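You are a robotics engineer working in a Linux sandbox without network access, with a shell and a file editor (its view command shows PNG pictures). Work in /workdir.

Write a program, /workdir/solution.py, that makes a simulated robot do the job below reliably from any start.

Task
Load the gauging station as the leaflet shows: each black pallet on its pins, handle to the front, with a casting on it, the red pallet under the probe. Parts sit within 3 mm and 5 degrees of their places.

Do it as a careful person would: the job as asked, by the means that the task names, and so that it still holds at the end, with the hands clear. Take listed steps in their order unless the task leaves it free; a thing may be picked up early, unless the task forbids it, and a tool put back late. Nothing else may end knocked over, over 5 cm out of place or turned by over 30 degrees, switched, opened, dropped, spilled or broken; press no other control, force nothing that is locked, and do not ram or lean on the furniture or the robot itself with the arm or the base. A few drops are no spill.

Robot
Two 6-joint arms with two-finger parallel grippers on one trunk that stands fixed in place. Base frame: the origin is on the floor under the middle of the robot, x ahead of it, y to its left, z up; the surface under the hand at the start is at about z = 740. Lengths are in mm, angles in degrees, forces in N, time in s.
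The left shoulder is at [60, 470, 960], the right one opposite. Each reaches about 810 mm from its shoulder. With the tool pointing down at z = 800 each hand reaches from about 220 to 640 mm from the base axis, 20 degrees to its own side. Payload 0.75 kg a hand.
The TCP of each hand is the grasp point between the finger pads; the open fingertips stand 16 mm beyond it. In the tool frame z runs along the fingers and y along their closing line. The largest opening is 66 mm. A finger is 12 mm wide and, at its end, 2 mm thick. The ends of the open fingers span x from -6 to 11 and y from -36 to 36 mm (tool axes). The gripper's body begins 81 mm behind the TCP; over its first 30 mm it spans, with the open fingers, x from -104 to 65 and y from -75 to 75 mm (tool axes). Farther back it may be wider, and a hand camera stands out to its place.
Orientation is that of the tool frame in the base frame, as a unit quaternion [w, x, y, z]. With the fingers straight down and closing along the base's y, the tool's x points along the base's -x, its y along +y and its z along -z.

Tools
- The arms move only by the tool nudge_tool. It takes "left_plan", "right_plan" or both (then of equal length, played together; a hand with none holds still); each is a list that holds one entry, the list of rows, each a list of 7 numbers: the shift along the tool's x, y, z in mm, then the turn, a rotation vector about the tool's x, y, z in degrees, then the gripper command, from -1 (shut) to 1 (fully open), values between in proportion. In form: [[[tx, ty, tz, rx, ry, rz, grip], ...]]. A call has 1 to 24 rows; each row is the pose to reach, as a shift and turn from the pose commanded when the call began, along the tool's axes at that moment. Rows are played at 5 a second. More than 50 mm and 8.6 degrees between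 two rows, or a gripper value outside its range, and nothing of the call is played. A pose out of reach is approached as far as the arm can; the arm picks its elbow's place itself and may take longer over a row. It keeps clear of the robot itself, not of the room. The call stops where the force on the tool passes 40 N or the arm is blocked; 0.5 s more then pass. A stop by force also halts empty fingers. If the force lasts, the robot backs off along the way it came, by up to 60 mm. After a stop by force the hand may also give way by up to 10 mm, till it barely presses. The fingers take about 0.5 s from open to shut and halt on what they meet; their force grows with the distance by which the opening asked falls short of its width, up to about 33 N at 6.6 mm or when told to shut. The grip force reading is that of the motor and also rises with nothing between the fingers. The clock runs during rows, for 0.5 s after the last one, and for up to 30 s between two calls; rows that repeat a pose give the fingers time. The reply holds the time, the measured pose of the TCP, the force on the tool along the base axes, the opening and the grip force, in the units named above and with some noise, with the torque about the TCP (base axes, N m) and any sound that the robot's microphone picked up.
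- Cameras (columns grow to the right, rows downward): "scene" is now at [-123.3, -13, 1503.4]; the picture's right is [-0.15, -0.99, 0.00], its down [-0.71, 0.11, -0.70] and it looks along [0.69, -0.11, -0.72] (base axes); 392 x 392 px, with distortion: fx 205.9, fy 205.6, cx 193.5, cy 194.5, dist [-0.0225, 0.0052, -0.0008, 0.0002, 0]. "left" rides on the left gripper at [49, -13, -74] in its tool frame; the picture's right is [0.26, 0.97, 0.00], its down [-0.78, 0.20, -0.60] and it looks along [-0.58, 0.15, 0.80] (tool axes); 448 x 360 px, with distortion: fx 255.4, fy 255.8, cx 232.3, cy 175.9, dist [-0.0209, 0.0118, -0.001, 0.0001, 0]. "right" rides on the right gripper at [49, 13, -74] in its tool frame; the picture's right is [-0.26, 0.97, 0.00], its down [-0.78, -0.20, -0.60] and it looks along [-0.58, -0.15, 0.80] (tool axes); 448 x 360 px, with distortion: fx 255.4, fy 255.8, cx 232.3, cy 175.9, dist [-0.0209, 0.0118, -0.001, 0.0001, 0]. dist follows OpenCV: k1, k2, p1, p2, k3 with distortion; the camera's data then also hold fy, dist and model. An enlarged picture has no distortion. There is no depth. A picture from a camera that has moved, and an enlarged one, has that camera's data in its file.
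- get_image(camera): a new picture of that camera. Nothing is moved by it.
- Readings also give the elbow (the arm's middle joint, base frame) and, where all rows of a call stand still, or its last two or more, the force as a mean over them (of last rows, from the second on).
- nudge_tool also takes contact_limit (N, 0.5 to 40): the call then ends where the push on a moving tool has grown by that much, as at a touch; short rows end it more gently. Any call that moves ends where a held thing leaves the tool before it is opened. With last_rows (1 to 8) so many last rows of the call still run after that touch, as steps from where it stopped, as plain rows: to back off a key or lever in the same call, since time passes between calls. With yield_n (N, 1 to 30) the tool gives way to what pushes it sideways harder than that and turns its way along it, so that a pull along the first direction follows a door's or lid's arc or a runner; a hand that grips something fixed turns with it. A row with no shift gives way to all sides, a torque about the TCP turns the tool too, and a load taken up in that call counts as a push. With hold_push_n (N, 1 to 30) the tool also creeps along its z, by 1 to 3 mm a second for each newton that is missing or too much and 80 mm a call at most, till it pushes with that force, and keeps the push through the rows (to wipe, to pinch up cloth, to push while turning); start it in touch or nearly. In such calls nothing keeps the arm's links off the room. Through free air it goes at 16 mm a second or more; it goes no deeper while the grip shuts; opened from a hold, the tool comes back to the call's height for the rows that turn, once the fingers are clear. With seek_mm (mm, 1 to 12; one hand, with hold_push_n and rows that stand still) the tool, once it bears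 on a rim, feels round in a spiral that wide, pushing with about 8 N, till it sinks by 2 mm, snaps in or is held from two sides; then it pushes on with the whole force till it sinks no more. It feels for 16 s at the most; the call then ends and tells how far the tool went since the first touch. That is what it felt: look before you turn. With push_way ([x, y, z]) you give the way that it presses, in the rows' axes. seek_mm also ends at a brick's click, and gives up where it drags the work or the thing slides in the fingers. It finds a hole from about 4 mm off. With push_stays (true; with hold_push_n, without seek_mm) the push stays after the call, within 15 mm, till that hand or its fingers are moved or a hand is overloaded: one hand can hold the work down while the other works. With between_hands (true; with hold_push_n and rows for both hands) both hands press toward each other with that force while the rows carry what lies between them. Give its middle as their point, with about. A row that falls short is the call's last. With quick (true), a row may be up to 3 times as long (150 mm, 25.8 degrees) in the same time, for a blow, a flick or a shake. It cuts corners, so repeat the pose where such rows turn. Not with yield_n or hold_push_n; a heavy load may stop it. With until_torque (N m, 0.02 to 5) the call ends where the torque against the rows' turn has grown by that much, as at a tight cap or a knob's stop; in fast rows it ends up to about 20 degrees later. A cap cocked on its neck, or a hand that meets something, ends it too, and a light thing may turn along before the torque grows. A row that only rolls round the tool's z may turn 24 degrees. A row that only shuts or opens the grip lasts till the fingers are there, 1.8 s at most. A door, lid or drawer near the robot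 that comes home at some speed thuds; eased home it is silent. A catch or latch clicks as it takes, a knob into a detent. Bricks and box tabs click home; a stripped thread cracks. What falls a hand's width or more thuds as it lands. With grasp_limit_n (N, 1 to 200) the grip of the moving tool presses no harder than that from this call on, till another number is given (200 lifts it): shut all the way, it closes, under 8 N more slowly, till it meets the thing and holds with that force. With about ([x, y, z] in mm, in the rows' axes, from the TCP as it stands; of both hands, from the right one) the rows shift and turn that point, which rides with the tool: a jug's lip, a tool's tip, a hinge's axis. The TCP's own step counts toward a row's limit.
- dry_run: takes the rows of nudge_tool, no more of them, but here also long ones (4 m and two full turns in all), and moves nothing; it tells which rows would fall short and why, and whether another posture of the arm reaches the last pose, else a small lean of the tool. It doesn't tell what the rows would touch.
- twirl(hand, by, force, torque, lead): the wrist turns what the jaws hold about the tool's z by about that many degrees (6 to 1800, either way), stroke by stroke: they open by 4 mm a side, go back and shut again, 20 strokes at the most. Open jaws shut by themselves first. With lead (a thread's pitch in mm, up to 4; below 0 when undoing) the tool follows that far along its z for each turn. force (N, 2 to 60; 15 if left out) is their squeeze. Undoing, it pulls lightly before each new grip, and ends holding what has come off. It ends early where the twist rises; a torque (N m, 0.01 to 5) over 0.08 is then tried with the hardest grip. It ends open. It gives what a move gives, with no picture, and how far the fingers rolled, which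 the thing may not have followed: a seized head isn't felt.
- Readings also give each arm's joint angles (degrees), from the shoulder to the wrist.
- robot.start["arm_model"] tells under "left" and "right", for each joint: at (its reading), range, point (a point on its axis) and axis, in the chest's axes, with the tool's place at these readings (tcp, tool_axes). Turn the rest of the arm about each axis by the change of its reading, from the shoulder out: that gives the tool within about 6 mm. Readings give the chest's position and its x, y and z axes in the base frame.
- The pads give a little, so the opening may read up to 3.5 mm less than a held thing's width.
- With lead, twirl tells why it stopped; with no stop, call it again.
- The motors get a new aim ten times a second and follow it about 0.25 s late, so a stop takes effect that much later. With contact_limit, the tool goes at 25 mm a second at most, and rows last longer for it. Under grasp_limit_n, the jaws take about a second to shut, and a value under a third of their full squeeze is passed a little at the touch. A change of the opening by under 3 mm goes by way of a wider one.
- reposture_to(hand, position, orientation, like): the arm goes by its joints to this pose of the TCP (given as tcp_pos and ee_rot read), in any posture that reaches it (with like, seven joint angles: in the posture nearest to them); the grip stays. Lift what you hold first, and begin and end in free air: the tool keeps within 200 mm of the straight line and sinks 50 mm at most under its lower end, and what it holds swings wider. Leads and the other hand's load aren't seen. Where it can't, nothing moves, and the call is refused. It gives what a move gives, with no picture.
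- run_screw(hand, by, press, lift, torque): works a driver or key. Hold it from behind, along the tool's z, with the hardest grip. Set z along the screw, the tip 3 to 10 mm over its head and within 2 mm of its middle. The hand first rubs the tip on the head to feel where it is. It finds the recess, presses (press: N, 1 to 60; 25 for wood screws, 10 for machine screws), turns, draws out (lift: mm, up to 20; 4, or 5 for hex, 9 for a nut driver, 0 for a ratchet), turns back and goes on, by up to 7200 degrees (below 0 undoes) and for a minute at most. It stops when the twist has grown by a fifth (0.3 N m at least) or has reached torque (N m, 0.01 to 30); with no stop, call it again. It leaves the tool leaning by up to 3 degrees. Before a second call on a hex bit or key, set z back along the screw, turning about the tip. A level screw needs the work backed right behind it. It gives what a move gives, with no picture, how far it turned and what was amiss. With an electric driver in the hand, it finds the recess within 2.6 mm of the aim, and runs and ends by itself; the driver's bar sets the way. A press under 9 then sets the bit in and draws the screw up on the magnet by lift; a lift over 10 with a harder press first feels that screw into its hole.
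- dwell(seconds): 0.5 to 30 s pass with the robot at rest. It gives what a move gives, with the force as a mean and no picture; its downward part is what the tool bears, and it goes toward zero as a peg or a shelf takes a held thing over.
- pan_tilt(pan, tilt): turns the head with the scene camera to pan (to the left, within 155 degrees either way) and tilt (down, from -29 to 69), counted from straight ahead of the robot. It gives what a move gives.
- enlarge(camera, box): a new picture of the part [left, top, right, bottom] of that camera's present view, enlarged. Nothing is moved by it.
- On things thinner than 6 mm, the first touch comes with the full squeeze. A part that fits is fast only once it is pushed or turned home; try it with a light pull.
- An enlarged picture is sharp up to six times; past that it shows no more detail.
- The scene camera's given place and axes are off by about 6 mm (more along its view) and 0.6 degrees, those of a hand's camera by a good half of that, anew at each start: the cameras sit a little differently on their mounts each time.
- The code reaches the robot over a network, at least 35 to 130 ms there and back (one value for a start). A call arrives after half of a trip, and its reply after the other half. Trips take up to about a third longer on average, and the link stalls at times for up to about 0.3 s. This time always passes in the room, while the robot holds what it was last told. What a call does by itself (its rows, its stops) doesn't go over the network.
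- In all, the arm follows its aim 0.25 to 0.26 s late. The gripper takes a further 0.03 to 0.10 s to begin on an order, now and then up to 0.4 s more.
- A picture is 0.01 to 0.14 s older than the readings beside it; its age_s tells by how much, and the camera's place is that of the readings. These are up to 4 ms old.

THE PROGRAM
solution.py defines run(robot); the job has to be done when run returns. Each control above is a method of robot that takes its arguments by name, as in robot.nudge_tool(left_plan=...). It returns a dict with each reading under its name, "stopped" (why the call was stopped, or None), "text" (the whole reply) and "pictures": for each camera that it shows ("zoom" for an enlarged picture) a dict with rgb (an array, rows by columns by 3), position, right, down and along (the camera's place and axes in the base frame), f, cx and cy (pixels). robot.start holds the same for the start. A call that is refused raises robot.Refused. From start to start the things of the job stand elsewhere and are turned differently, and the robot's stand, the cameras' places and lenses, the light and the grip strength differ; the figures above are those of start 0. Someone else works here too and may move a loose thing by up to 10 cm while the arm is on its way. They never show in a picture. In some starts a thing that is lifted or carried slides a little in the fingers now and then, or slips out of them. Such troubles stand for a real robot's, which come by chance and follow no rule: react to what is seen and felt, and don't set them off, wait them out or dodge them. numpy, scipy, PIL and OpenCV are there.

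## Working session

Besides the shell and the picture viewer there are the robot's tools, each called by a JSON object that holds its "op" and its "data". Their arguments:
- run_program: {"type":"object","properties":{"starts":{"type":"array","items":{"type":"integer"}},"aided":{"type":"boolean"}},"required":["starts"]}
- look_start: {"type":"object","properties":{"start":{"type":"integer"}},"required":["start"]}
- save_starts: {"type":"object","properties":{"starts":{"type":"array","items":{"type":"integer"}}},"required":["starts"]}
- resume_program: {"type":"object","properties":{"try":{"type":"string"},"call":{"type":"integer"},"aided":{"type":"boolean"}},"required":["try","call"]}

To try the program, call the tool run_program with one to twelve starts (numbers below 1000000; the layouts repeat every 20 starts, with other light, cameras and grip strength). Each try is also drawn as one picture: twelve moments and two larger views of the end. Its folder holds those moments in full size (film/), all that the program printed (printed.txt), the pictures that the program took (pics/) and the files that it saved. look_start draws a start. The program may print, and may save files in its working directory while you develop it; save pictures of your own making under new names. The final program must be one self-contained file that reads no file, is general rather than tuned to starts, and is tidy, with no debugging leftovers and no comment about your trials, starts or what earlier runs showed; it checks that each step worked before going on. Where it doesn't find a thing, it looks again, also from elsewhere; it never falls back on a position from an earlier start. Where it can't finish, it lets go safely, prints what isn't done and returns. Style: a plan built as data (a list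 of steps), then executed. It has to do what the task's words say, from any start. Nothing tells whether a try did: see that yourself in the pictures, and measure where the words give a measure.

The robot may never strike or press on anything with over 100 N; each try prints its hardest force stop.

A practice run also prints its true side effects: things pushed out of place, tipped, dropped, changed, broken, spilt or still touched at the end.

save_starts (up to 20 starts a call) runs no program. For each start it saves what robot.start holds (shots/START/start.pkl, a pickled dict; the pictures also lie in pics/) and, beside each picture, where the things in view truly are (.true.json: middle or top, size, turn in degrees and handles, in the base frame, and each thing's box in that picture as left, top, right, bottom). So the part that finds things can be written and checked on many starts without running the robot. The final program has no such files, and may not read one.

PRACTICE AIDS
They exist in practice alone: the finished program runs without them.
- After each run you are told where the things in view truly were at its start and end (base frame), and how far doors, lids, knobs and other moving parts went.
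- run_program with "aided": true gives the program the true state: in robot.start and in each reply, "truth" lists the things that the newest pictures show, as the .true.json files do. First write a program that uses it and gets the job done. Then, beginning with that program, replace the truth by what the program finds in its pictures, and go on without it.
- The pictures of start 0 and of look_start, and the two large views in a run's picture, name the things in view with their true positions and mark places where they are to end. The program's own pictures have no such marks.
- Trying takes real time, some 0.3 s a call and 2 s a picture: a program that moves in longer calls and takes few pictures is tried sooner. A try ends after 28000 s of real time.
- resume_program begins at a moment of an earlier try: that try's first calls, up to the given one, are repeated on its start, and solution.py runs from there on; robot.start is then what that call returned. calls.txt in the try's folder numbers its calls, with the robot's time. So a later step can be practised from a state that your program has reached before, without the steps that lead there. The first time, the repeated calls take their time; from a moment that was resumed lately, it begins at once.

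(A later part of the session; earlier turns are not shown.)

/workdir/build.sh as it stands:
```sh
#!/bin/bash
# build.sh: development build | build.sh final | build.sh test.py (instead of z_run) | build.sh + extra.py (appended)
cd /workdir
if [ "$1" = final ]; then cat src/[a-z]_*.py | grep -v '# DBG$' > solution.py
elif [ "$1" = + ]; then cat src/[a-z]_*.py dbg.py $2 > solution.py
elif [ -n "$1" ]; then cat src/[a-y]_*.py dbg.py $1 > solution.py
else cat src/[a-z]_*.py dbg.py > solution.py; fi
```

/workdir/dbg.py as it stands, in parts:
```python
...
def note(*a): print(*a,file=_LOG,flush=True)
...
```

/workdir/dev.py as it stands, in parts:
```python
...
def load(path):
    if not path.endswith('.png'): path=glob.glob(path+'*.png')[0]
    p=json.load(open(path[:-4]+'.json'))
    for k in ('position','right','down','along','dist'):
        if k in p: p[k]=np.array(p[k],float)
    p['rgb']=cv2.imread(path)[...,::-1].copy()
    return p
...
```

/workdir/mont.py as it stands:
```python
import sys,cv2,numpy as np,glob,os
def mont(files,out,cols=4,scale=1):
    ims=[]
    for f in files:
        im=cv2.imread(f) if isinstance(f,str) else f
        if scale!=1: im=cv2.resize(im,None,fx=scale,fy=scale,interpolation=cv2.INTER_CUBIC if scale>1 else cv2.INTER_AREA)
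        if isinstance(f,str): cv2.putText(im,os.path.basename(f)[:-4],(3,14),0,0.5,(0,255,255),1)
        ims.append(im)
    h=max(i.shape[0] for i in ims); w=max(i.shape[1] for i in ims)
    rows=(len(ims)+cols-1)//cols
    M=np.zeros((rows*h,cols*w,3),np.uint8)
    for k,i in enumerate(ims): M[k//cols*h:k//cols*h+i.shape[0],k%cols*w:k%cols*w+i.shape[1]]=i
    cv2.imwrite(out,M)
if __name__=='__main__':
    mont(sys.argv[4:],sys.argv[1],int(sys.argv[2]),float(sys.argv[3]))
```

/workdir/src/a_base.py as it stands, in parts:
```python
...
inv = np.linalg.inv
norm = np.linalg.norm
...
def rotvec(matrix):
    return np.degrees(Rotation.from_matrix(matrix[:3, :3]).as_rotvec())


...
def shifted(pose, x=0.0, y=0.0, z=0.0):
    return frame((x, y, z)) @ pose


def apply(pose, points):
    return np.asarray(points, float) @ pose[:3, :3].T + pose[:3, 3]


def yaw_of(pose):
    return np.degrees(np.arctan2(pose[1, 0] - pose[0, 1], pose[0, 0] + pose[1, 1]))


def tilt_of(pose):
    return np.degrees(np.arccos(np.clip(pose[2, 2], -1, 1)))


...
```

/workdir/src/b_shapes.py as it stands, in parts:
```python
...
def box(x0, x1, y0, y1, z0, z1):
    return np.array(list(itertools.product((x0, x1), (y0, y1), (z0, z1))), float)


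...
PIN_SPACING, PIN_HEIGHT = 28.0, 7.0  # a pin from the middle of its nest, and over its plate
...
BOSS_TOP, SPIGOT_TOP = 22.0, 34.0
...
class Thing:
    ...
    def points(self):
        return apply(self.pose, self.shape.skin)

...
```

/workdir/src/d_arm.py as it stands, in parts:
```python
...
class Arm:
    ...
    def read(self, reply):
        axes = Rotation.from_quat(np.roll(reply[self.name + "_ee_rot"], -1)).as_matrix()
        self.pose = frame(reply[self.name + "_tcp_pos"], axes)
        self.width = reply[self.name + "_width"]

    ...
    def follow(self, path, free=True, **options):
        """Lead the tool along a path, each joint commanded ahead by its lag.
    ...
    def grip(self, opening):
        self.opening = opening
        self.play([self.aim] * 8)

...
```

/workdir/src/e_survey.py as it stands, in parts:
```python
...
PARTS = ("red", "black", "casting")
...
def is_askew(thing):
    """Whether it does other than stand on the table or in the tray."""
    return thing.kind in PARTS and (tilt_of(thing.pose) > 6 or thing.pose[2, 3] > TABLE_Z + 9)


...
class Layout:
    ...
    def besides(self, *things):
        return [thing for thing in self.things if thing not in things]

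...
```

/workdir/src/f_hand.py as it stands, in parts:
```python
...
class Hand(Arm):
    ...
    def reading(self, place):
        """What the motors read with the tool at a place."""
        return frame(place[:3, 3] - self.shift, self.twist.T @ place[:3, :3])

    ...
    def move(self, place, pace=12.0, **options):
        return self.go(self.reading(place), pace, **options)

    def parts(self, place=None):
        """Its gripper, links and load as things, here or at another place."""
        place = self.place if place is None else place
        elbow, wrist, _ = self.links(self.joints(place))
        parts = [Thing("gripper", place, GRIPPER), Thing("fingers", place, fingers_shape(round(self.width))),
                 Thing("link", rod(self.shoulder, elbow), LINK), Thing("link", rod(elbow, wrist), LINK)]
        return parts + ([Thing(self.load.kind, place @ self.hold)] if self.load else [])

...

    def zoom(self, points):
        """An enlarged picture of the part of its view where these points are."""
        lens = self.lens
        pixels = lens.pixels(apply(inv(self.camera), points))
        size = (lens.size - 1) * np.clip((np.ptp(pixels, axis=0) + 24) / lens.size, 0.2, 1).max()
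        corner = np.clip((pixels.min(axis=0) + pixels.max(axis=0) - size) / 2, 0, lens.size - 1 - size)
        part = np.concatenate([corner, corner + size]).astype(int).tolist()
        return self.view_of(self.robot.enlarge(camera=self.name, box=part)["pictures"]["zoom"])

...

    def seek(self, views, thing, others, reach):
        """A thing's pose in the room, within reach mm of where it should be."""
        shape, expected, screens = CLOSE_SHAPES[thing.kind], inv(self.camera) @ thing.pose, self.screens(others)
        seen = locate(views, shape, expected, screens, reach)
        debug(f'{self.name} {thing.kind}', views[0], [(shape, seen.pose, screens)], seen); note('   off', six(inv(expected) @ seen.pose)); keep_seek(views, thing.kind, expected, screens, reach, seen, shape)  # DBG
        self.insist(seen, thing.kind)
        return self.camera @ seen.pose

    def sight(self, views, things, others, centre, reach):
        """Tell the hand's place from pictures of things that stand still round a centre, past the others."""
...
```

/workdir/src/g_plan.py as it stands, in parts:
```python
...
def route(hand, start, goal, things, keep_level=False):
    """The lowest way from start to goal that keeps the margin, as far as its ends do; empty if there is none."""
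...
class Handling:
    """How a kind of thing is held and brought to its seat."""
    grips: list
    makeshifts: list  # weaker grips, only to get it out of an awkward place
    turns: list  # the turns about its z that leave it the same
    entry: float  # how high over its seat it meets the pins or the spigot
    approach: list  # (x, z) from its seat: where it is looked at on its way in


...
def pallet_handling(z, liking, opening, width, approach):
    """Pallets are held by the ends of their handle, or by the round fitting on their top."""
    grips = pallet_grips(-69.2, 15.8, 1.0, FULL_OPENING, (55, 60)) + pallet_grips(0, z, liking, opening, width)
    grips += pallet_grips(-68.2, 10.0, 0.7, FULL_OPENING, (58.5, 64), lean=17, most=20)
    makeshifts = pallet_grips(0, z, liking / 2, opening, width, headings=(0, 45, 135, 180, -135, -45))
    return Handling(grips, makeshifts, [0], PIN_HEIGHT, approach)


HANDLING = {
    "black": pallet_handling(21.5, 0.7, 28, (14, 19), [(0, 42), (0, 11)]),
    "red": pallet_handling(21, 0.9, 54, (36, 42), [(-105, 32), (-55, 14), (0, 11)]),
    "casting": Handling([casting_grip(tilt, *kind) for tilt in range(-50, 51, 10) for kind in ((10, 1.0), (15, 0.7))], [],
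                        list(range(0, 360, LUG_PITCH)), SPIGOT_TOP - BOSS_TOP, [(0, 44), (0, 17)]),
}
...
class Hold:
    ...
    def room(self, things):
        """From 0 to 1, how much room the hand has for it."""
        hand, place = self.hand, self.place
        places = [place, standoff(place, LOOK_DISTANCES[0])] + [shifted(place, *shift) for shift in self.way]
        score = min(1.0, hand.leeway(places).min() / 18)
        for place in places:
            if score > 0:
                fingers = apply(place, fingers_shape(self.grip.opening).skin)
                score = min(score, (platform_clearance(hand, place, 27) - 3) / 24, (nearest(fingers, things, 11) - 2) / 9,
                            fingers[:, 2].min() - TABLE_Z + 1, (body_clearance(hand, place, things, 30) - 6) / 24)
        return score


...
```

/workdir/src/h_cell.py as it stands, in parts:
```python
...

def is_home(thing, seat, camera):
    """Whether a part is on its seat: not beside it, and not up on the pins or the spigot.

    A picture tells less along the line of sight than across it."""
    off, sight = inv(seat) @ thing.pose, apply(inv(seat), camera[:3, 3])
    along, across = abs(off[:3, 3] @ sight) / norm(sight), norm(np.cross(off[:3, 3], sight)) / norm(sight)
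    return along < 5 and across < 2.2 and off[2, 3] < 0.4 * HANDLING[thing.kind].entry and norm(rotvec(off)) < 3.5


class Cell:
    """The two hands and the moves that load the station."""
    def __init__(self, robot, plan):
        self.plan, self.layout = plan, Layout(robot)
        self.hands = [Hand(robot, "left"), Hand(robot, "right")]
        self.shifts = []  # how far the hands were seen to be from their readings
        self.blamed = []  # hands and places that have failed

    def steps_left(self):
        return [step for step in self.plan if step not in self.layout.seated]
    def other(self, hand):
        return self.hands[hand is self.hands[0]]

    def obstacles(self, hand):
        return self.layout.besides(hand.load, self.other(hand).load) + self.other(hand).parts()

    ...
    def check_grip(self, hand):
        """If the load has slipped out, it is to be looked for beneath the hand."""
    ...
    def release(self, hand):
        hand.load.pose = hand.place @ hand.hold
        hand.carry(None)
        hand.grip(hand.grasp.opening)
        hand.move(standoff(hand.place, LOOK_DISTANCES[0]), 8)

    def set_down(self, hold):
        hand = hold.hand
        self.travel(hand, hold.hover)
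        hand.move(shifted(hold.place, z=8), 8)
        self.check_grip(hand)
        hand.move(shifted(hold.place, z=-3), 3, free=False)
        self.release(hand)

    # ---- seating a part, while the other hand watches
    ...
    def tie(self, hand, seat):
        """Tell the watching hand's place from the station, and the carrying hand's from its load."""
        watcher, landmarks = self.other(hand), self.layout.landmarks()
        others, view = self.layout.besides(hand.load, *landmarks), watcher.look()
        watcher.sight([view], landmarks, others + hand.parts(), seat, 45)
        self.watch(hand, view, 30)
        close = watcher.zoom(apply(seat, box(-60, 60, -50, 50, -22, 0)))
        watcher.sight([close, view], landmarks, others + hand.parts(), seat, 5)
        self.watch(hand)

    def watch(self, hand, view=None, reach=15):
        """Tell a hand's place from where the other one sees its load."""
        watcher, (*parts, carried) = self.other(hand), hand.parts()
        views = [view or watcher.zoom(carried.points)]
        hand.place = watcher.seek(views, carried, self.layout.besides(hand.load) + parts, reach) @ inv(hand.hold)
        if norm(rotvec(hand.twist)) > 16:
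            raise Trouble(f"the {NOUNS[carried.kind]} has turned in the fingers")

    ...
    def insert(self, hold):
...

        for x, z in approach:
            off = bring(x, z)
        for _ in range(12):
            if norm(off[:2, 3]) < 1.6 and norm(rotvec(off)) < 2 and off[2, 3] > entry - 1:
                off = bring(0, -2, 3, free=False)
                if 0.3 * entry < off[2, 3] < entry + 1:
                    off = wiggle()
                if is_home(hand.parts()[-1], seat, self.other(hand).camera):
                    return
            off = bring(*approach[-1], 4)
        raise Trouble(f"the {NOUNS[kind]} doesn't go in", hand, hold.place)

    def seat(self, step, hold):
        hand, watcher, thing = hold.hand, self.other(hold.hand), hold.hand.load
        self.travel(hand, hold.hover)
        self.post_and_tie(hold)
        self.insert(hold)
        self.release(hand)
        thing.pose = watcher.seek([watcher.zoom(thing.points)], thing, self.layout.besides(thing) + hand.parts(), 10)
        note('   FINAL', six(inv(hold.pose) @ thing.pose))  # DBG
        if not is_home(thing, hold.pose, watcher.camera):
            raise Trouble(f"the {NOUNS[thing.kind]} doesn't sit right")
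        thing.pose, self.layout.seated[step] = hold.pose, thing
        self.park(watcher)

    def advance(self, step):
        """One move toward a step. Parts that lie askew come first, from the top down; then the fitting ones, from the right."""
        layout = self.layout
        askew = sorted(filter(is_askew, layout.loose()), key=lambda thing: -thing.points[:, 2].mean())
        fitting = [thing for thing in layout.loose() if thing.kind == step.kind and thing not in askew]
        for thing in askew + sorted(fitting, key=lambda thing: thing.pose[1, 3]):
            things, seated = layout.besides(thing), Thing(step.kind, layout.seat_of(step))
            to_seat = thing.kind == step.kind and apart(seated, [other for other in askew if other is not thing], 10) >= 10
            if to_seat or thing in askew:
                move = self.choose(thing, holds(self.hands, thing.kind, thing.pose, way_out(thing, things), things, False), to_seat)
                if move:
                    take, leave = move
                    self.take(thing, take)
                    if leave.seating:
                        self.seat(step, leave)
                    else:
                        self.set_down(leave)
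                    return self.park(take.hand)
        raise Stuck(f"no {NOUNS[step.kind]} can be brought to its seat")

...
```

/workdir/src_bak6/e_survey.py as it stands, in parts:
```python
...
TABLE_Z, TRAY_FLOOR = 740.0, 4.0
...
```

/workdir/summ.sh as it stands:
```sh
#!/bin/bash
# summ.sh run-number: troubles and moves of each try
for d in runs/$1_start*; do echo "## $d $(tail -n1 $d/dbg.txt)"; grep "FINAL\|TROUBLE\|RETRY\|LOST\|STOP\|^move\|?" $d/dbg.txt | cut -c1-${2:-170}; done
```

View /workdir/view/m.png

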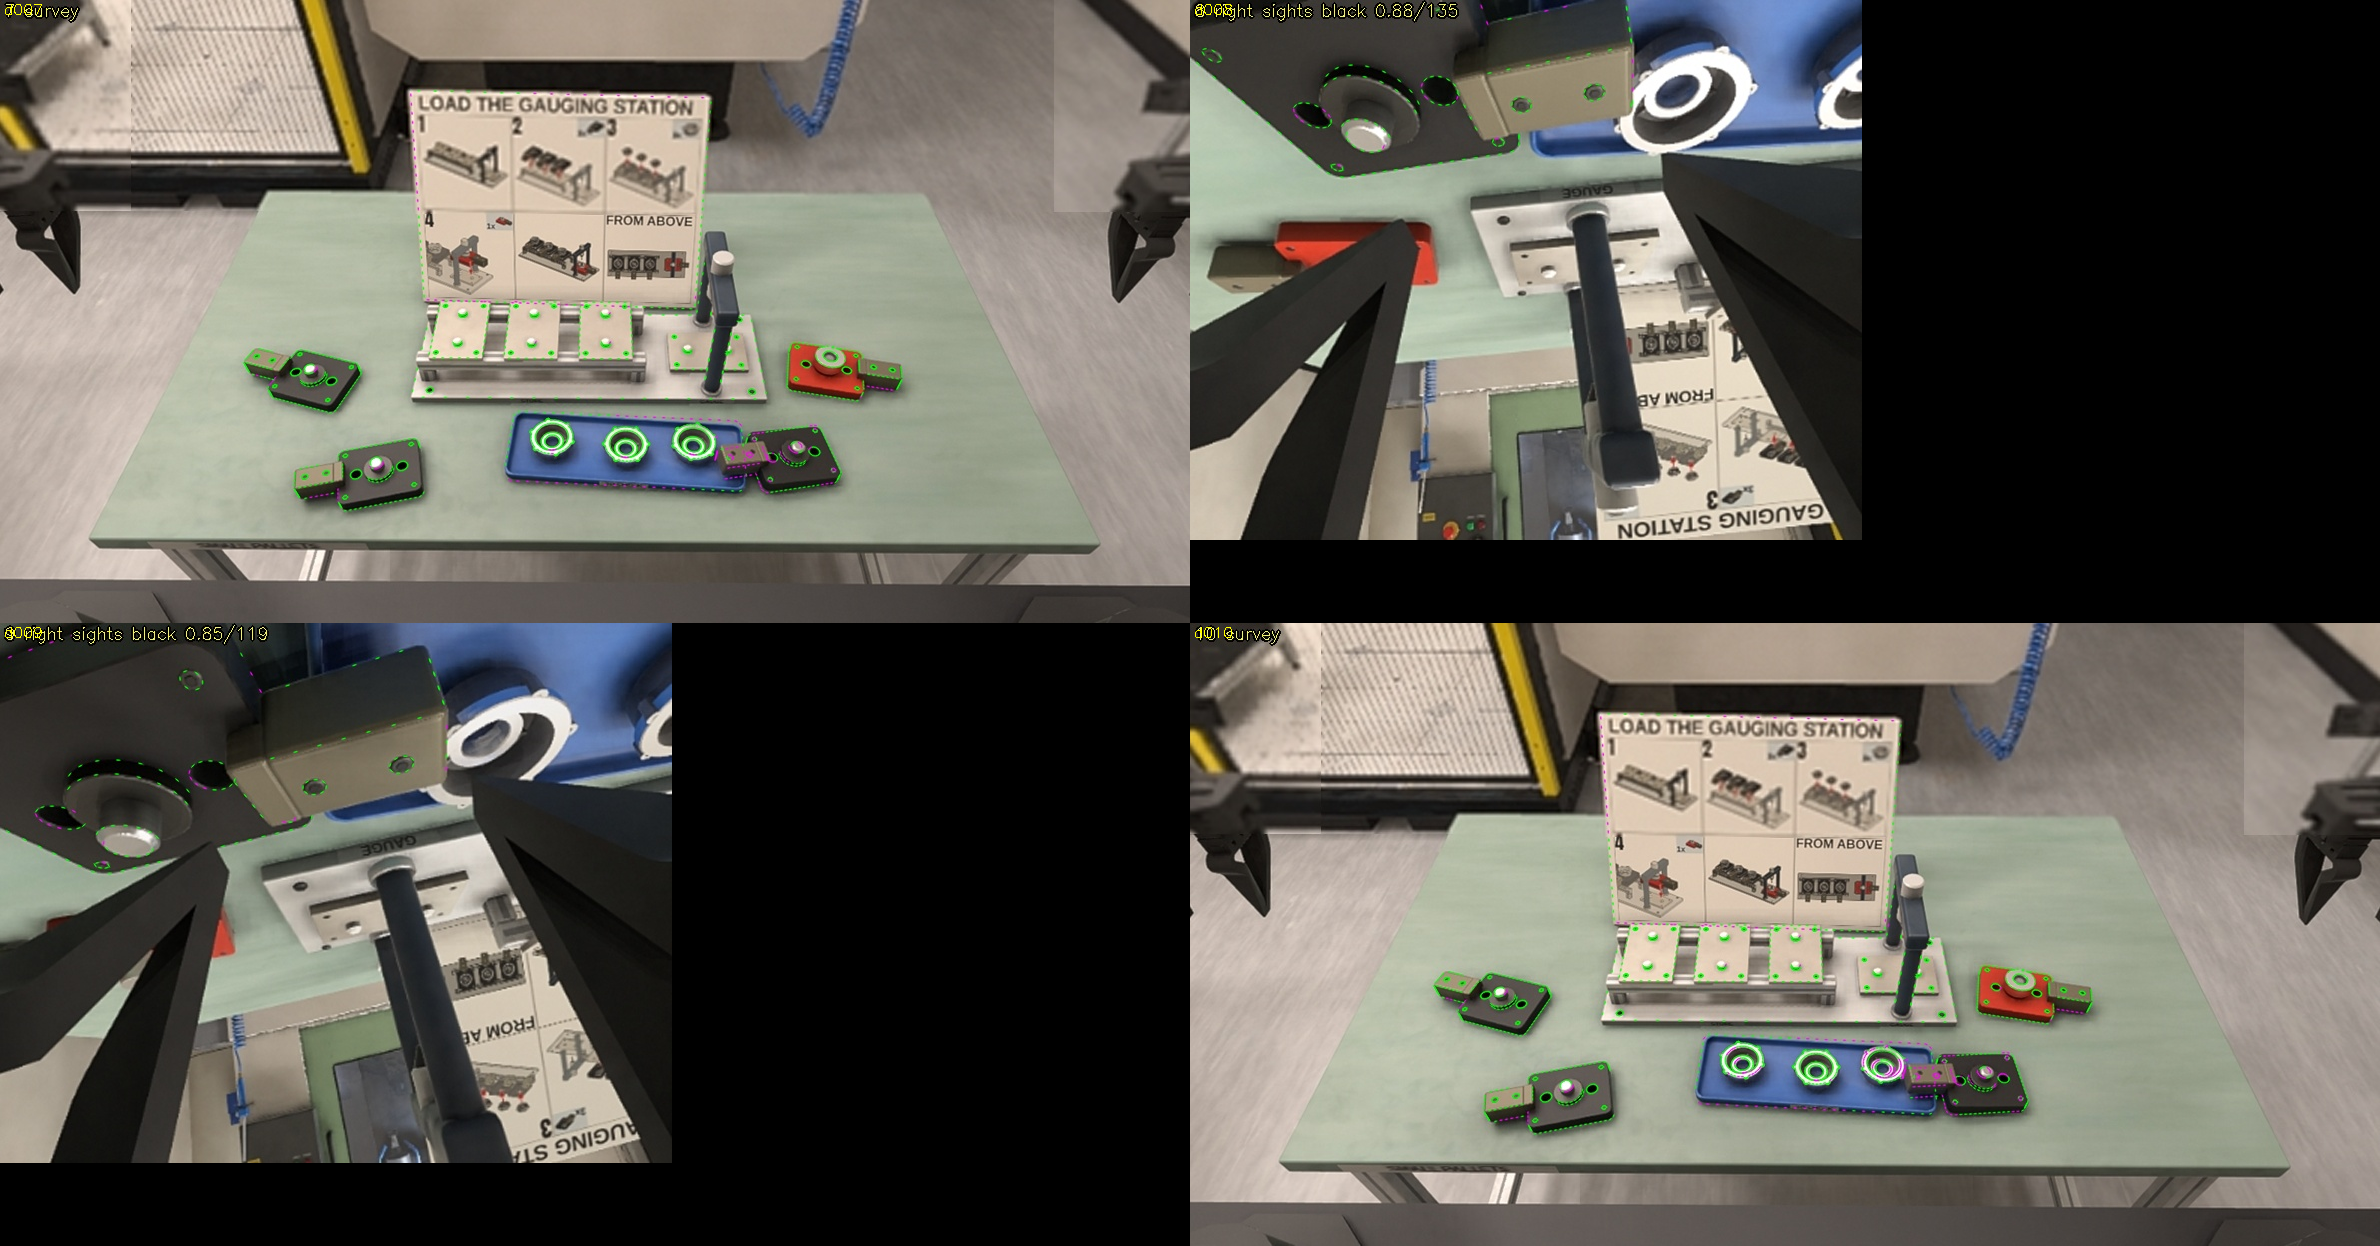

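```bash
cd /workdir && python3 - <<'E'
def sub(p,*pairs):
    s=open(p).read()
    for a,b in pairs:
        assert s.count(a)==1,(p,a,s.count(a))
        s=s.replace(a,b)
    open(p,'w').write(s)
sub('src/e_survey.py',("(tilt_of(thing.pose) > 6 or thing.pose[2, 3] > TABLE_Z + 9)","(tilt_of(thing.pose) > (6 if thing.kind == \"casting\" else 3) or thing.pose[2, 3] > TABLE_Z + 9)"))
sub('src/f_hand.py',('''    def zoom(self, points):
        """An enlarged picture of the part of its view where these points are."""
        lens = self.lens
        pixels = lens.pixels(apply(inv(self.camera), points))
        size = (lens.size - 1) * np.clip((np.ptp(pixels, axis=0) + 24) / lens.size, 0.2, 1).max()
''','''    def zoom(self, points, reach=15):
        """An enlarged picture of the part of its view that lies within about reach mm of these points."""
        lens = self.lens
        pixels = lens.pixels(apply(inv(self.camera), points))
        size = (lens.size - 1) * np.clip((np.ptp(pixels, axis=0) + 1.6 * reach) / lens.size, 0.2, 1).max()
'''),('''    def seek(self, views, thing, others, reach):
        """A thing's pose in the room, within reach mm of where it should be."""
''','''    def seek(self, thing, others, reach):
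        """A thing's pose in the room, within reach mm of where it should be."""
        views = [self.zoom(thing.points, reach)]
'''))
sub('src/g_plan.py',("fingers[:, 2].min() - TABLE_Z + 1,","(fingers[:, 2].min() - TABLE_Z + 5) / 3,"),
 ("    entry: float  # how high over its seat it meets the pins or the spigot\n","    entry: float  # how high over its seat it meets the pins or the spigot\n    play: float  # how far it can be tilted on its seat\n"),
 ("[0], PIN_HEIGHT, approach)","[0], PIN_HEIGHT, 3.5, approach)"),("SPIGOT_TOP - BOSS_TOP, [(0, 44)","SPIGOT_TOP - BOSS_TOP, 9, [(0, 44)"))
sub('src/h_cell.py',("def is_home(thing, seat, camera):","def is_home(thing, seat, camera, tilt=3.5):"),
 ("    return along < 5 and across < 2.2 and off[2, 3] < 0.4 * HANDLING[thing.kind].entry and norm(rotvec(off)) < 3.5\n",
  "    limits = 5, 2.2, 0.4 * HANDLING[thing.kind].entry, tilt, 3.5\n    return np.less((along, across, off[2, 3], tilt_of(off), abs(yaw_of(off))), limits).all()\n"),
 ("seat, self.other(hand).camera):","seat, self.other(hand).camera, HANDLING[kind].play):"),
 ('''        self.watch(hand, view, 30)
        close = watcher.zoom(apply(seat, box(-60, 60, -50, 50, -22, 0)))
        watcher.sight([close, view], landmarks, others + hand.parts(), seat, 5)
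        self.watch(hand)

    def watch(self, hand, view=None, reach=15):''','''        self.watch(hand, 30)
        close = watcher.zoom(apply(seat, box(-60, 60, -50, 50, -22, 0)))
        watcher.sight([close, view], landmarks, others + hand.parts(), seat, 5)

    def watch(self, hand, reach=15):'''),
 ('''        views = [view or watcher.zoom(carried.points)]
        hand.place = watcher.seek(views, carried,''','''        hand.place = watcher.seek(carried,'''),
 ("watcher.seek([watcher.zoom(thing.points)], thing, self.layout.besides(thing) + hand.parts(), 10)","watcher.seek(thing, self.layout.besides(thing) + hand.parts(), 15)"),
 ('''        hand = hold.hand
        self.travel(hand, hold.hover)
        hand.move(shifted(hold.place, z=8), 8)
        self.check_grip(hand)
        hand.move(shifted(hold.place, z=-3), 3, free=False)
        self.release(hand)
''','''        hand, thing = hold.hand, hold.hand.load
        self.travel(hand, hold.hover)
        hand.move(shifted(hold.place, z=8), 8)
        self.check_grip(hand)
        hand.move(shifted(hold.place, z=-3), 3, free=False)
        self.release(hand)
        thing.pose, self.relayed = hold.pose, hold.pose[:3, 3]
'''),
 ("        self.blamed = []  # hands and places that have failed\n","        self.blamed = []  # hands and places that have failed\n        self.relayed = np.zeros(3)  # where a part was last set down on its way\n"),
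 ("sorted(fitting, key=lambda thing: thing.pose[1, 3]):","sorted(fitting, key=lambda thing: (norm(thing.pose[:3, 3] - self.relayed) > 30, thing.pose[1, 3])):"),
 ('''"""One move toward a step. Parts that lie askew come first, from the top down; then the fitting ones, from the right."""''','''"""One move toward a step. Parts that lie askew come first, from the top down; then the fitting ones."""'''))
E
cat > inject.py <<'E'

# development only: let loads fall on the way, to practise the recovery
_travel=Cell.travel; _rng=np.random.default_rng(); _drops=[0]
def travel(self, hand, goal, path=None):
    if hand.load and _drops[0]<DROPS and hand.load.kind in KINDS and _rng.random()<CHANCE:
        things=self.obstacles(hand); path=route(hand,hand.place,goal,things,True) or route(hand,hand.place,goal,things)
        if path:
            _drops[0]+=1; k=max(1,int(len(path)*_rng.uniform(.35,1.05)))
            hand.follow([hand.reading(p) for p in path[:k]]); note('INJECT',hand.load.kind,k,len(path),'call',hand.robot.calls)
            hand.grip(66); hand.grip(0); self.check_grip(hand)
    return _travel(self,hand,goal,path)
Cell.travel=travel
DROPS,KINDS,CHANCE=4,PARTS,0.45
E
sed -i 's/FINAL\\|/FINAL\\|INJECT\\|/' summ.sh; ./build.sh + inject.py
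```

```text
(no output)
```

{"op": "run_program", "data": {"starts": [201,205,207,208,211,214]}}

```text
start 201: the program ran to its end; ended at 628 s after 234 calls; force stops 0; side effects: pl pallet is still touched; picture: runs/050_start201/film.png
truly, at the start (base frame, mm): small pallet middle [253.0, 131.0, 757.0], turned -163.0 degrees; small casting middle [268.0, -90.0, 754.0], turned -71.0 degrees; small pallet middle [423.0, 218.0, 757.0], turned 152.0 degrees; small casting middle [268.0, -185.0, 754.0], turned -54.0 degrees; small pallet middle [246.0, -444.0, 757.0], turned 1.0 degrees; small casting middle [276.0, -280.0, 754.0], turned -37.0 degrees; small master pallet middle [442.0, -527.0, 759.0], turned 63.0 degrees; casting tray middle [268.0, -185.0, 747.0], turned -88.0 degrees; leaflet middle [681.0, 61.0, 873.0], turned -81.0 degrees
truly, at the end (base frame, mm): small pallet middle [436.0, -165.0, 819.0], turned -90.0 degrees; small casting middle [271.0, -90.0, 754.0], turned -70.0 degrees; small pallet middle [436.0, -65.0, 819.0], turned -90.0 degrees; small casting middle [272.0, -185.0, 754.0], turned -53.0 degrees; small pallet middle [188.0, -295.0, 762.0], turned 5.0 degrees; small casting middle [281.0, -280.0, 754.0], turned -36.0 degrees; small master pallet middle [442.0, -527.0, 759.0], turned 63.0 degrees
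For the black pallet in the right nest: the black pallet has slipped out of the fingers.
For the black pallet in the right nest: the black pallet has slipped out of the fingers.
For the black pallet in the right nest: the fingers don't close rightly on the black pallet.
For the black pallet in the right nest: the black pallet has slipped out of the fingers.
For the black pallet in the right nest: the black pallet has slipped out of the fingers.
Giving up: no black pallet can be brought to its seat.
Not done: black pallet in the left nest.
Not done: casting in the right nest.
Not done: casting in the middle nest.
Not done: casting in the left nest.
Not done: red pallet under the probe.

start 205: the program ran to its end; ended at 757 s after 318 calls; force stops 0; side effects: none; picture: runs/050_start205/film.png
truly, at the start (base frame, mm): small pallet middle [283.0, 367.0, 757.0], turned -178.0 degrees; small casting middle [284.0, 151.0, 754.0], turned -77.0 degrees; small pallet middle [493.0, 353.0, 757.0], turned 175.0 degrees; small casting middle [289.0, 52.0, 754.0], turned 7.0 degrees; small pallet middle [320.0, -332.0, 757.0], turned 19.0 degrees; small casting middle [262.0, -55.0, 754.0], turned -117.0 degrees; small master pallet middle [497.0, -340.0, 759.0], turned -92.0 degrees; casting tray middle [273.0, 57.0, 747.0], turned -94.0 degrees; leaflet middle [696.0, 154.0, 873.0], turned -84.0 degrees
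truly, at the end (base frame, mm): small pallet middle [436.0, 185.0, 819.0], turned -90.0 degrees; small casting middle [460.0, 185.0, 834.0], turned -90.0 degrees; small pallet middle [436.0, 85.0, 819.0], turned -89.0 degrees; small casting middle [459.0, 85.0, 834.0], turned 31.0 degrees; small pallet middle [436.0, -15.0, 819.0], turned -90.0 degrees; small casting middle [460.0, -15.0, 834.0], turned 151.0 degrees; small master pallet middle [460.0, -184.0, 779.0], turned 0.0 degrees
The left arm was stopped: stopped in row 12 (left hand): the held thing left the tool; the commanded pose is now the measured one
For the black pallet in the middle nest: the black pallet has slipped out of the fingers.
The station is loaded.

start 207: the program ran to its end; ended at 1188 s after 493 calls; force stops 0; side effects: none; picture: runs/050_start207/film.png
truly, at the start (base frame, mm): small pallet middle [249.0, 173.0, 757.0], turned -171.0 degrees; small casting middle [275.0, -26.0, 754.0], turned -68.0 degrees; small pallet middle [438.0, 296.0, 757.0], turned 159.0 degrees; small casting middle [279.0, -121.0, 754.0], turned -51.0 degrees; small pallet middle [281.0, -370.0, 757.0], turned -2.0 degrees; small casting middle [292.0, -215.0, 754.0], turned -34.0 degrees; small master pallet middle [450.0, -431.0, 759.0], turned -113.0 degrees; casting tray middle [279.0, -121.0, 747.0], turned -85.0 degrees
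truly, at the end (base frame, mm): small pallet middle [436.0, -15.0, 819.0], turned -90.0 degrees; small casting middle [460.0, 84.0, 834.0], turned 30.0 degrees; small pallet middle [436.0, 85.0, 819.0], turned -90.0 degrees; small casting middle [461.0, -15.0, 834.0], turned 31.0 degrees; small pallet middle [436.0, -115.0, 819.0], turned -90.0 degrees; small casting middle [460.0, -115.0, 834.0], turned -30.0 degrees; small master pallet middle [460.0, -284.0, 779.0], turned 0.0 degrees
For the black pallet in the right nest: the black pallet has slipped out of the fingers.
For the black pallet in the middle nest: the black pallet has slipped out of the fingers.
For the casting in the left nest: the casting has slipped out of the fingers.
For the casting in the left nest: the fingers don't close rightly on the casting.
For the red pallet under the probe: the red pallet has slipped out of the fingers.
The station is loaded.

start 208: the program ran to its end; ended at 286 s after 112 calls; force stops 0; side effects: none; picture: runs/050_start208/film.png
truly, at the start (base frame, mm): small pallet middle [367.0, 331.0, 757.0], turned -175.0 degrees; small casting middle [364.0, -33.0, 754.0], turned -62.0 degrees; small pallet middle [596.0, 321.0, 757.0], turned -3.0 degrees; small casting middle [378.0, -127.0, 754.0], turned -45.0 degrees; small pallet middle [368.0, -405.0, 757.0], turned -13.0 degrees; small casting middle [401.0, -220.0, 754.0], turned -28.0 degrees; small master pallet middle [507.0, -445.0, 759.0], turned 18.0 degrees; casting tray middle [378.0, -127.0, 747.0], turned -79.0 degrees
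truly, at the end (base frame, mm): small pallet middle [367.0, 331.0, 757.0], turned -175.0 degrees; small casting middle [364.0, -33.0, 754.0], turned -62.0 degrees; small pallet middle [596.0, 321.0, 757.0], turned -3.0 degrees; small casting middle [378.0, -127.0, 754.0], turned -45.0 degrees; small pallet middle [553.0, -87.0, 822.0], turned -98.0 degrees; small casting middle [401.0, -220.0, 754.0], turned -28.0 degrees; small master pallet middle [507.0, -445.0, 759.0], turned 18.0 degrees
The right arm was stopped: stopped in row 12 (right hand): the held thing left the tool; the commanded pose is now the measured one
For the black pallet in the right nest: the black pallet has slipped out of the fingers.
The right arm was stopped: stopped in row 10 (right hand): the held thing left the tool; the commanded pose is now the measured one
For the black pallet in the right nest: the black pallet has slipped out of the fingers.
For the black pallet in the right nest: the black pallet has slipped out of the fingers.
The right arm was stopped: stopped in row 9 (right hand): the held thing left the tool; the commanded pose is now the measured one
For the black pallet in the right nest: the black pallet has slipped out of the fingers.
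Giving up: no black pallet can be brought to its seat.
Not done: black pallet in the right nest.
Not done: black pallet in the middle nest.
Not done: black pallet in the left nest.
Not done: casting in the right nest.
Not done: casting in the middle nest.
Not done: casting in the left nest.
Not done: red pallet under the probe.

start 211: the program ran to its end; ended at 151 s after 70 calls; force stops 0; side effects: none; picture: runs/050_start211/film.png
truly, at the start (base frame, mm): small pallet middle [251.0, 345.0, 757.0], turned 174.0 degrees; small casting middle [272.0, 145.0, 754.0], turned -69.0 degrees; small pallet middle [444.0, 413.0, 757.0], turned 86.0 degrees; small casting middle [292.0, 47.0, 754.0], turned 27.0 degrees; small pallet middle [299.0, -212.0, 757.0], turned 28.0 degrees; small casting middle [283.0, -45.0, 754.0], turned -35.0 degrees; small master pallet middle [471.0, -317.0, 759.0], turned 152.0 degrees; casting tray middle [273.0, 50.0, 747.0], turned -86.0 degrees; leaflet middle [693.0, 208.0, 873.0], turned -73.0 degrees
truly, at the end (base frame, mm): small pallet middle [251.0, 345.0, 757.0], turned 174.0 degrees; small casting middle [272.0, 145.0, 754.0], turned -69.0 degrees; small pallet middle [444.0, 413.0, 757.0], turned 86.0 degrees; small casting middle [292.0, 47.0, 754.0], turned 27.0 degrees; small pallet middle [431.0, 50.0, 824.0], turned -94.0 degrees; small casting middle [283.0, -45.0, 754.0], turned -35.0 degrees; small master pallet middle [471.0, -317.0, 759.0], turned 152.0 degrees
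For the black pallet in the right nest: the black pallet has slipped out of the fingers.
For the black pallet in the right nest: the black pallet has slipped out of the fingers.
Giving up: no black pallet can be brought to its seat.
Not done: black pallet in the right nest.
Not done: black pallet in the middle nest.
Not done: black pallet in the left nest.
Not done: casting in the right nest.
Not done: casting in the middle nest.
Not done: casting in the left nest.
Not done: red pallet under the probe.

start 214: the program ran to its end; ended at 1004 s after 442 calls; force stops 2, the hardest at 56 N; side effects: none; picture: runs/050_start214/film.png
truly, at the start (base frame, mm): small pallet middle [371.0, 272.0, 757.0], turned -174.0 degrees; small casting middle [395.0, -30.0, 754.0], turned -74.0 degrees; small pallet middle [562.0, 264.0, 757.0], turned 160.0 degrees; small casting middle [389.0, -125.0, 754.0], turned -57.0 degrees; small pallet middle [368.0, -417.0, 757.0], turned 4.0 degrees; small casting middle [394.0, -229.0, 754.0], turned 56.0 degrees; small master pallet middle [540.0, -451.0, 759.0], turned -122.0 degrees; casting tray middle [389.0, -125.0, 747.0], turned -91.0 degrees
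truly, at the end (base frame, mm): small pallet middle [536.0, 85.0, 819.0], turned -90.0 degrees; small casting middle [561.0, 85.0, 834.0], turned -30.0 degrees; small pallet middle [536.0, -15.0, 819.0], turned -90.0 degrees; small casting middle [560.0, -15.0, 834.0], turned 30.0 degrees; small pallet middle [536.0, -115.0, 819.0], turned -90.0 degrees; small casting middle [560.0, -115.0, 834.0], turned -30.0 degrees; small master pallet middle [560.0, -284.0, 779.0], turned 0.0 degrees
For the casting in the right nest: the casting has slipped out of the fingers.
For the casting in the right nest: the casting has turned in the fingers.
The right arm was stopped: stopped in row 6 (right hand): the force on the tool passed its limit at 56 N (the readings are from after the stop); the commanded pose is now the measured one
The right arm was stopped: stopped in row 10 (right hand): the force on the tool passed its limit at 46 N (the readings are from after the stop); the commanded pose is now the measured one
For the red pallet under the probe: the right hand doesn't see the red pallet.
For the red pallet under the probe: the red pallet has slipped out of the fingers.
The station is loaded.
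```

```bash
cd /workdir; for s in 201 208 211; do echo "#### $s"; grep -v "^check\|corr\|  off" runs/050_start$s/dbg.txt | cut -c1-170 | tail -n 45; done
```

```text
#### 201
   width 57.7
23 left sights station 0.89/215
24 left black 0.91/119
25 left sights station 0.88/310
26 left black 0.90/124
   LOAD [ 1.21 -0.92 40.99  0.05 -0.11  0.3 ] shift [ 0.06 -6.42 -1.96] twist [-1.66 -0.39 -4.69]
27 left black 0.88/126
   LOAD [-0.63 -0.65  9.83 -0.02  0.15  0.05] shift [-0.12 -6.01 -1.81] twist [-1.5  -0.36 -4.75]
28 left black 0.86/123
   LOAD [ 0.37 -0.14  0.19 -0.22 -0.27 -0.03] shift [ 0.06 -6.29 -2.18] twist [-1.69 -0.46 -4.71]
29 left black 0.87/153
   FINAL [-0.02 -0.32  0.14 -0.34 -0.06 -0.06]
30 survey 
things s l t r b c c c b? b*
===== black pallet in the middle nest 1505 call 188
move black left 0.54 raw 0.84 grip z [-0.   -0.34 -0.94] at -69.0 seat from [ 410.34  193.91  740.     -0.     -0.   -118.02]
31 left sights black 0.97/143
32 left sights black 0.98/122
   at grip [ 0.24 -0.23  2.39  0.06 -0.02 -0.1 ]
   width 57.8
33 right sights station 0.80/274
34 right black 0.91/174
35 right sights station 0.84/328
36 right black 0.93/175
   LOAD [-2.28  0.98 40.66  0.88  0.93 -0.15] shift [-3.13 -2.77 -6.82] twist [ 2.07 -1.58  0.71]
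37 right black 0.90/161
   LOAD [-1.79  0.08  6.99  0.48  0.45 -0.38] shift [-3.16 -3.16 -6.51] twist [ 2.15 -1.59  0.33]
38 right black 0.91/163
   LOAD [-0.79 -0.12  6.67  0.2   0.27 -0.04] shift [-3.01 -3.12 -6.39] twist [ 2.05 -1.48  0.38]
39 right black 0.90/160
   LOAD [ 0.23 -0.47  4.6   0.15 -0.26  0.15] shift [-3.4  -3.17 -6.61] twist [ 2.66 -1.54  0.41]
40 right black 0.92/172
   LOAD [ 1.49 -1.68  8.45 -1.07 -0.9  -0.27] shift [-3.21 -3.44 -6.92] twist [ 2.52 -1.73  0.36]
41 right black 0.91/164
   LOAD [-0.14  0.64 10.07  0.23  0.41  0.18] shift [-3.11 -3.84 -6.13] twist [ 2.49 -1.45  0.45]
42 right black 0.89/157
   LOAD [ 0.4  -0.59  0.12  0.08 -0.07 -0.06] shift [-3.31 -3.6  -6.57] twist [ 2.84 -1.56  0.48]
43 right black 0.91/185
   FINAL [ 0.4  -0.45  0.08  0.1  -0.05 -0.01]
   find casting 10 [(np.float64(1.0), 132), (np.float64(0.42), 52), (np.float64(0.37), 47), (np.float64(0.33), 37), (np.float64(0.47), 24)]
   found casting [ 280.17 -282.42  744.      0.      0.     -6.35] 1.0 132 raw z 740.0 tilt 1.0
44 survey 
things s l t r b* c c b? b* c
===== black pallet in the left nest 1714 call 234
1714 700
#### 208
   found black [ 381.35 -356.54  740.      0.      0.     77.06] 0.93 177 raw z 737.0 tilt 0.0
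7 survey 
things s l t r b b c c c b
===== black pallet in the right nest 115 call 57
move black right 0.58 raw 0.59 grip z [ 0.29  0.   -0.96] at -73.0 seat from [ 381.35 -356.54  740.      0.      0.     77.06]
8 right sights black 0.85/149
9 right sights black 0.87/131
   at grip [-0.55 -0.24  0.91 -0.08  0.18  0.04]
   width 62.3
INJECT black 53 55 call 70
LOST at [560.21 -62.78 842.28  -0.12   0.12   1.42] width 0.0
TROUBLE the black pallet has slipped out of the fingers
   find black 7 [(np.float64(0.38), 64), (np.float64(0.3), 51), (np.float64(0.43), 33), (np.float64(0.28), 38), (np.float64(0.3), 28)]
   find black 31 [(np.float64(0.54), 26), (np.float64(0.34), 16), (0.0, 0), (0.0, 0), (0.0, 0)]
   find black 31 [(np.float64(0.85), 29), (np.float64(0.85), 29), (np.float64(0.85), 29), (np.float64(0.81), 25), (np.float64(0.8), 24)]
   find black 31 [(np.float64(0.61), 27), (np.float64(0.51), 29), (np.float64(0.35), 40), (np.float64(0.4), 34), (np.float64(0.65), 20)]
   find black 31 [(np.float64(0.68), 40), (np.float64(0.61), 43), (np.float64(0.61), 41), (np.float64(0.61), 35), (np.float64(0.88), 23)]
   find black 31 [(np.float64(0.66), 43), (np.float64(0.63), 39), (np.float64(0.85), 28), (np.float64(0.71), 25), (np.float64(0.69), 25)]
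   find black 31 [(np.float64(0.58), 39), (np.float64(0.62), 36), (np.float64(0.41), 38), (np.float64(0.55), 26), (np.float64(0.47), 25)]
   find black 31 [(np.float64(0.82), 31), (np.float64(0.79), 31), (np.float64(0.78), 28), (np.float64(0.77), 27), (np.float64(0.77), 27)]
10 survey 
11 right sights station 0.50/92
   find black 2 [(np.float64(0.29), 53), (np.float64(0.35), 29), (np.float64(0.25), 40), (np.float64(0.23), 21)]
   find black 31 [(np.float64(0.86), 178), (np.float64(0.41), 25), (np.float64(0.3), 28), (np.float64(0.37), 14), (np.float64(0.29), 10)]
   found black [560.14 -73.8  806.39   8.41  -1.23  -0.63] 0.86 178 raw z 801.0 tilt 9.0
12 round 
things s l t r b b c c c b?
===== black pallet in the right nest 450 call 89
move black right 0.79 raw 0.58 grip z [ 0.29  0.17 -0.94] at -73.0 seat from [560.14 -73.8  806.39   8.41  -1.23  -0.63]
13 right sights black 0.82/143
14 right sights black 0.86/139
   at grip [ 0.59  1.32  3.08  0.23 -0.16 -0.11]
   at grip [ 0.82  0.94  1.53  0.02 -0.31  0.11]
   width 60.1
STOP call 101 clock: 270.2 | left_tcp_pos: [330.6, 479.6, 1096.5] | left_ee_rot: [-0.007, -0.001, 1.0, 0.001] | left_force: [0.4, 0.0, 0.3] | left_ft_torque: [0.02, -0.01
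LOST at [562.9  -68.52 859.84   9.4   -2.72  -0.32] width 0.0
TROUBLE the black pallet has slipped out of the fingers
   find black 7 [(np.float64(0.36), 58), (np.float64(0.33), 58), (np.float64(0.39), 30), (np.float64(0.27), 38), (np.float64(0.29), 28)]
   find black 31 [(np.float64(0.41), 37), (np.float64(0.43), 24), (np.float64(0.4), 19), (np.float64(0.4), 14), (np.float64(0.27), 16)]
   find black 31 [(np.float64(0.85), 39), (np.float64(1.0), 29), (np.float64(0.87), 33), (np.float64(0.64), 32), (np.float64(0.63), 32)]
   found black [596.73 -88.6  783.75  87.35 -12.51 143.62] 0.85 39 raw z 770.0 tilt 63.0
15 survey 
things s l t r b b c c c b?
===== black pallet in the right nest 545 call 112
546 276
#### 211
right calibrate 1.0 [ 1.19 -1.27 -3.09 -0.07 -0.03 -0.07]
   find station 9 [(np.float64(0.98), 378), (np.float64(0.98), 378), (np.float64(0.98), 378), (np.float64(0.98), 377), (np.float64(0.52), 191)]
   find leaflet 6 [(np.float64(0.98), 99), (np.float64(0.98), 99), (np.float64(0.98), 99), (np.float64(0.98), 99), (np.float64(0.96), 96)]
   found leaflet [599.79 165.4  740.     0.     0.    15.53] 0.98 99 raw z 743.0 tilt 1.0
   find tray 2 [(np.float64(0.87), 41), (np.float64(0.87), 41), (np.float64(0.09), 5), (np.float64(0.06), 3)]
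   found tray [269.91  35.12 740.     0.     0.     3.59] 0.87 41 raw z 743.0 tilt 1.0
   find red 3 [(np.float64(0.96), 190), (np.float64(0.96), 190), (np.float64(0.1), 18), (np.float64(0.08), 14), (np.float64(0.07), 13)]
   found red [ 456.75 -356.35  740.     -0.     -0.   -118.33] 0.96 190 raw z 743.0 tilt 1.0
   find black 7 [(np.float64(0.94), 184), (np.float64(0.94), 184), (np.float64(0.94), 184), (np.float64(0.93), 150), (np.float64(0.93), 150)]
   found black [415.88 398.13 740.     0.     0.   175.87] 0.94 184 raw z 737.0 tilt 1.0
   found black [245.65 306.77 740.    -0.    -0.   -96.86] 0.93 150 raw z 741.0 tilt 1.0
   found black [ 284.58 -207.02  740.      0.      0.    117.65] 0.91 175 raw z 744.0 tilt 1.0
   find casting 10 [(np.float64(1.0), 132), (np.float64(1.0), 132), (np.float64(0.98), 130), (np.float64(0.35), 44), (np.float64(0.35), 42)]
   found casting [280.63 -59.82 744.     0.     0.    -5.89] 1.0 132 raw z 738.0 tilt 2.0
   found casting [268.88 130.56 744.     0.     0.    20.45] 1.0 132 raw z 738.0 tilt 2.0
   found casting [288.86  32.28 744.     0.     0.    -3.45] 0.98 130 raw z 737.0 tilt 1.0
1 survey 
things s l t r b b b c c c
===== black pallet in the right nest 33 call 17
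move black right 0.51 raw 1.0 grip z [ 0.  0. -1.] at -69.0 [ 295.14 -279.99] from [ 284.58 -207.02  740.      0.      0.    117.65]
2 right sights black 0.90/137
3 right sights black 0.88/116
   at grip [ 0.22  0.05  1.01  0.32 -0.07  0.25]
   width 57.6
INJECT black 9 23 call 29
LOST at [ 281.27 -218.91  798.5     0.26    0.42  133.42] width 0.0
TROUBLE the black pallet has slipped out of the fingers
4 survey 
things s l t r b b c c c b
===== black pallet in the right nest 67 call 41
move black right 0.48 raw 0.7 grip z [ 0.29  0.   -0.96] at -73.0 seat from [ 281.27 -218.91  741.5     0.26    0.42  133.42]
5 right sights black 0.93/164
6 right sights black 0.89/135
   at grip [-0.81 -0.25  0.62  0.12  0.13 -0.24]
   width 62.2
INJECT black 82 81 call 57
LOST at [457.12  19.03 843.94  -0.05  -0.24  -0.18] width 0.2
TROUBLE the black pallet has slipped out of the fingers
   find black 7 [(np.float64(0.42), 63), (np.float64(0.5), 46), (np.float64(0.39), 57), (np.float64(0.39), 55), (np.float64(0.34), 63)]
   find black 31 [(np.float64(0.82), 37), (np.float64(0.81), 34), (np.float64(0.71), 36), (np.float64(0.79), 27), (np.float64(0.51), 40)]
   found black [382.83   4.61 783.48  -3.01  65.23  -1.17] 0.82 37 raw z 779.0 tilt 65.0
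7 survey 
things s l t r b b c c c b?
===== black pallet in the right nest 179 call 70
180 56
```

```bash
cd /workdir && python3 mont.py view/m.png 2 0.75 $(ls runs/050_start201/d*.jpg | tail -1) $(ls runs/050_start208/d*.jpg | tail -1) $(ls runs/050_start211/d*.jpg | tail -1) $(ls runs/050_start211/d*.jpg | tail -1)
```

```text
(no output)
```

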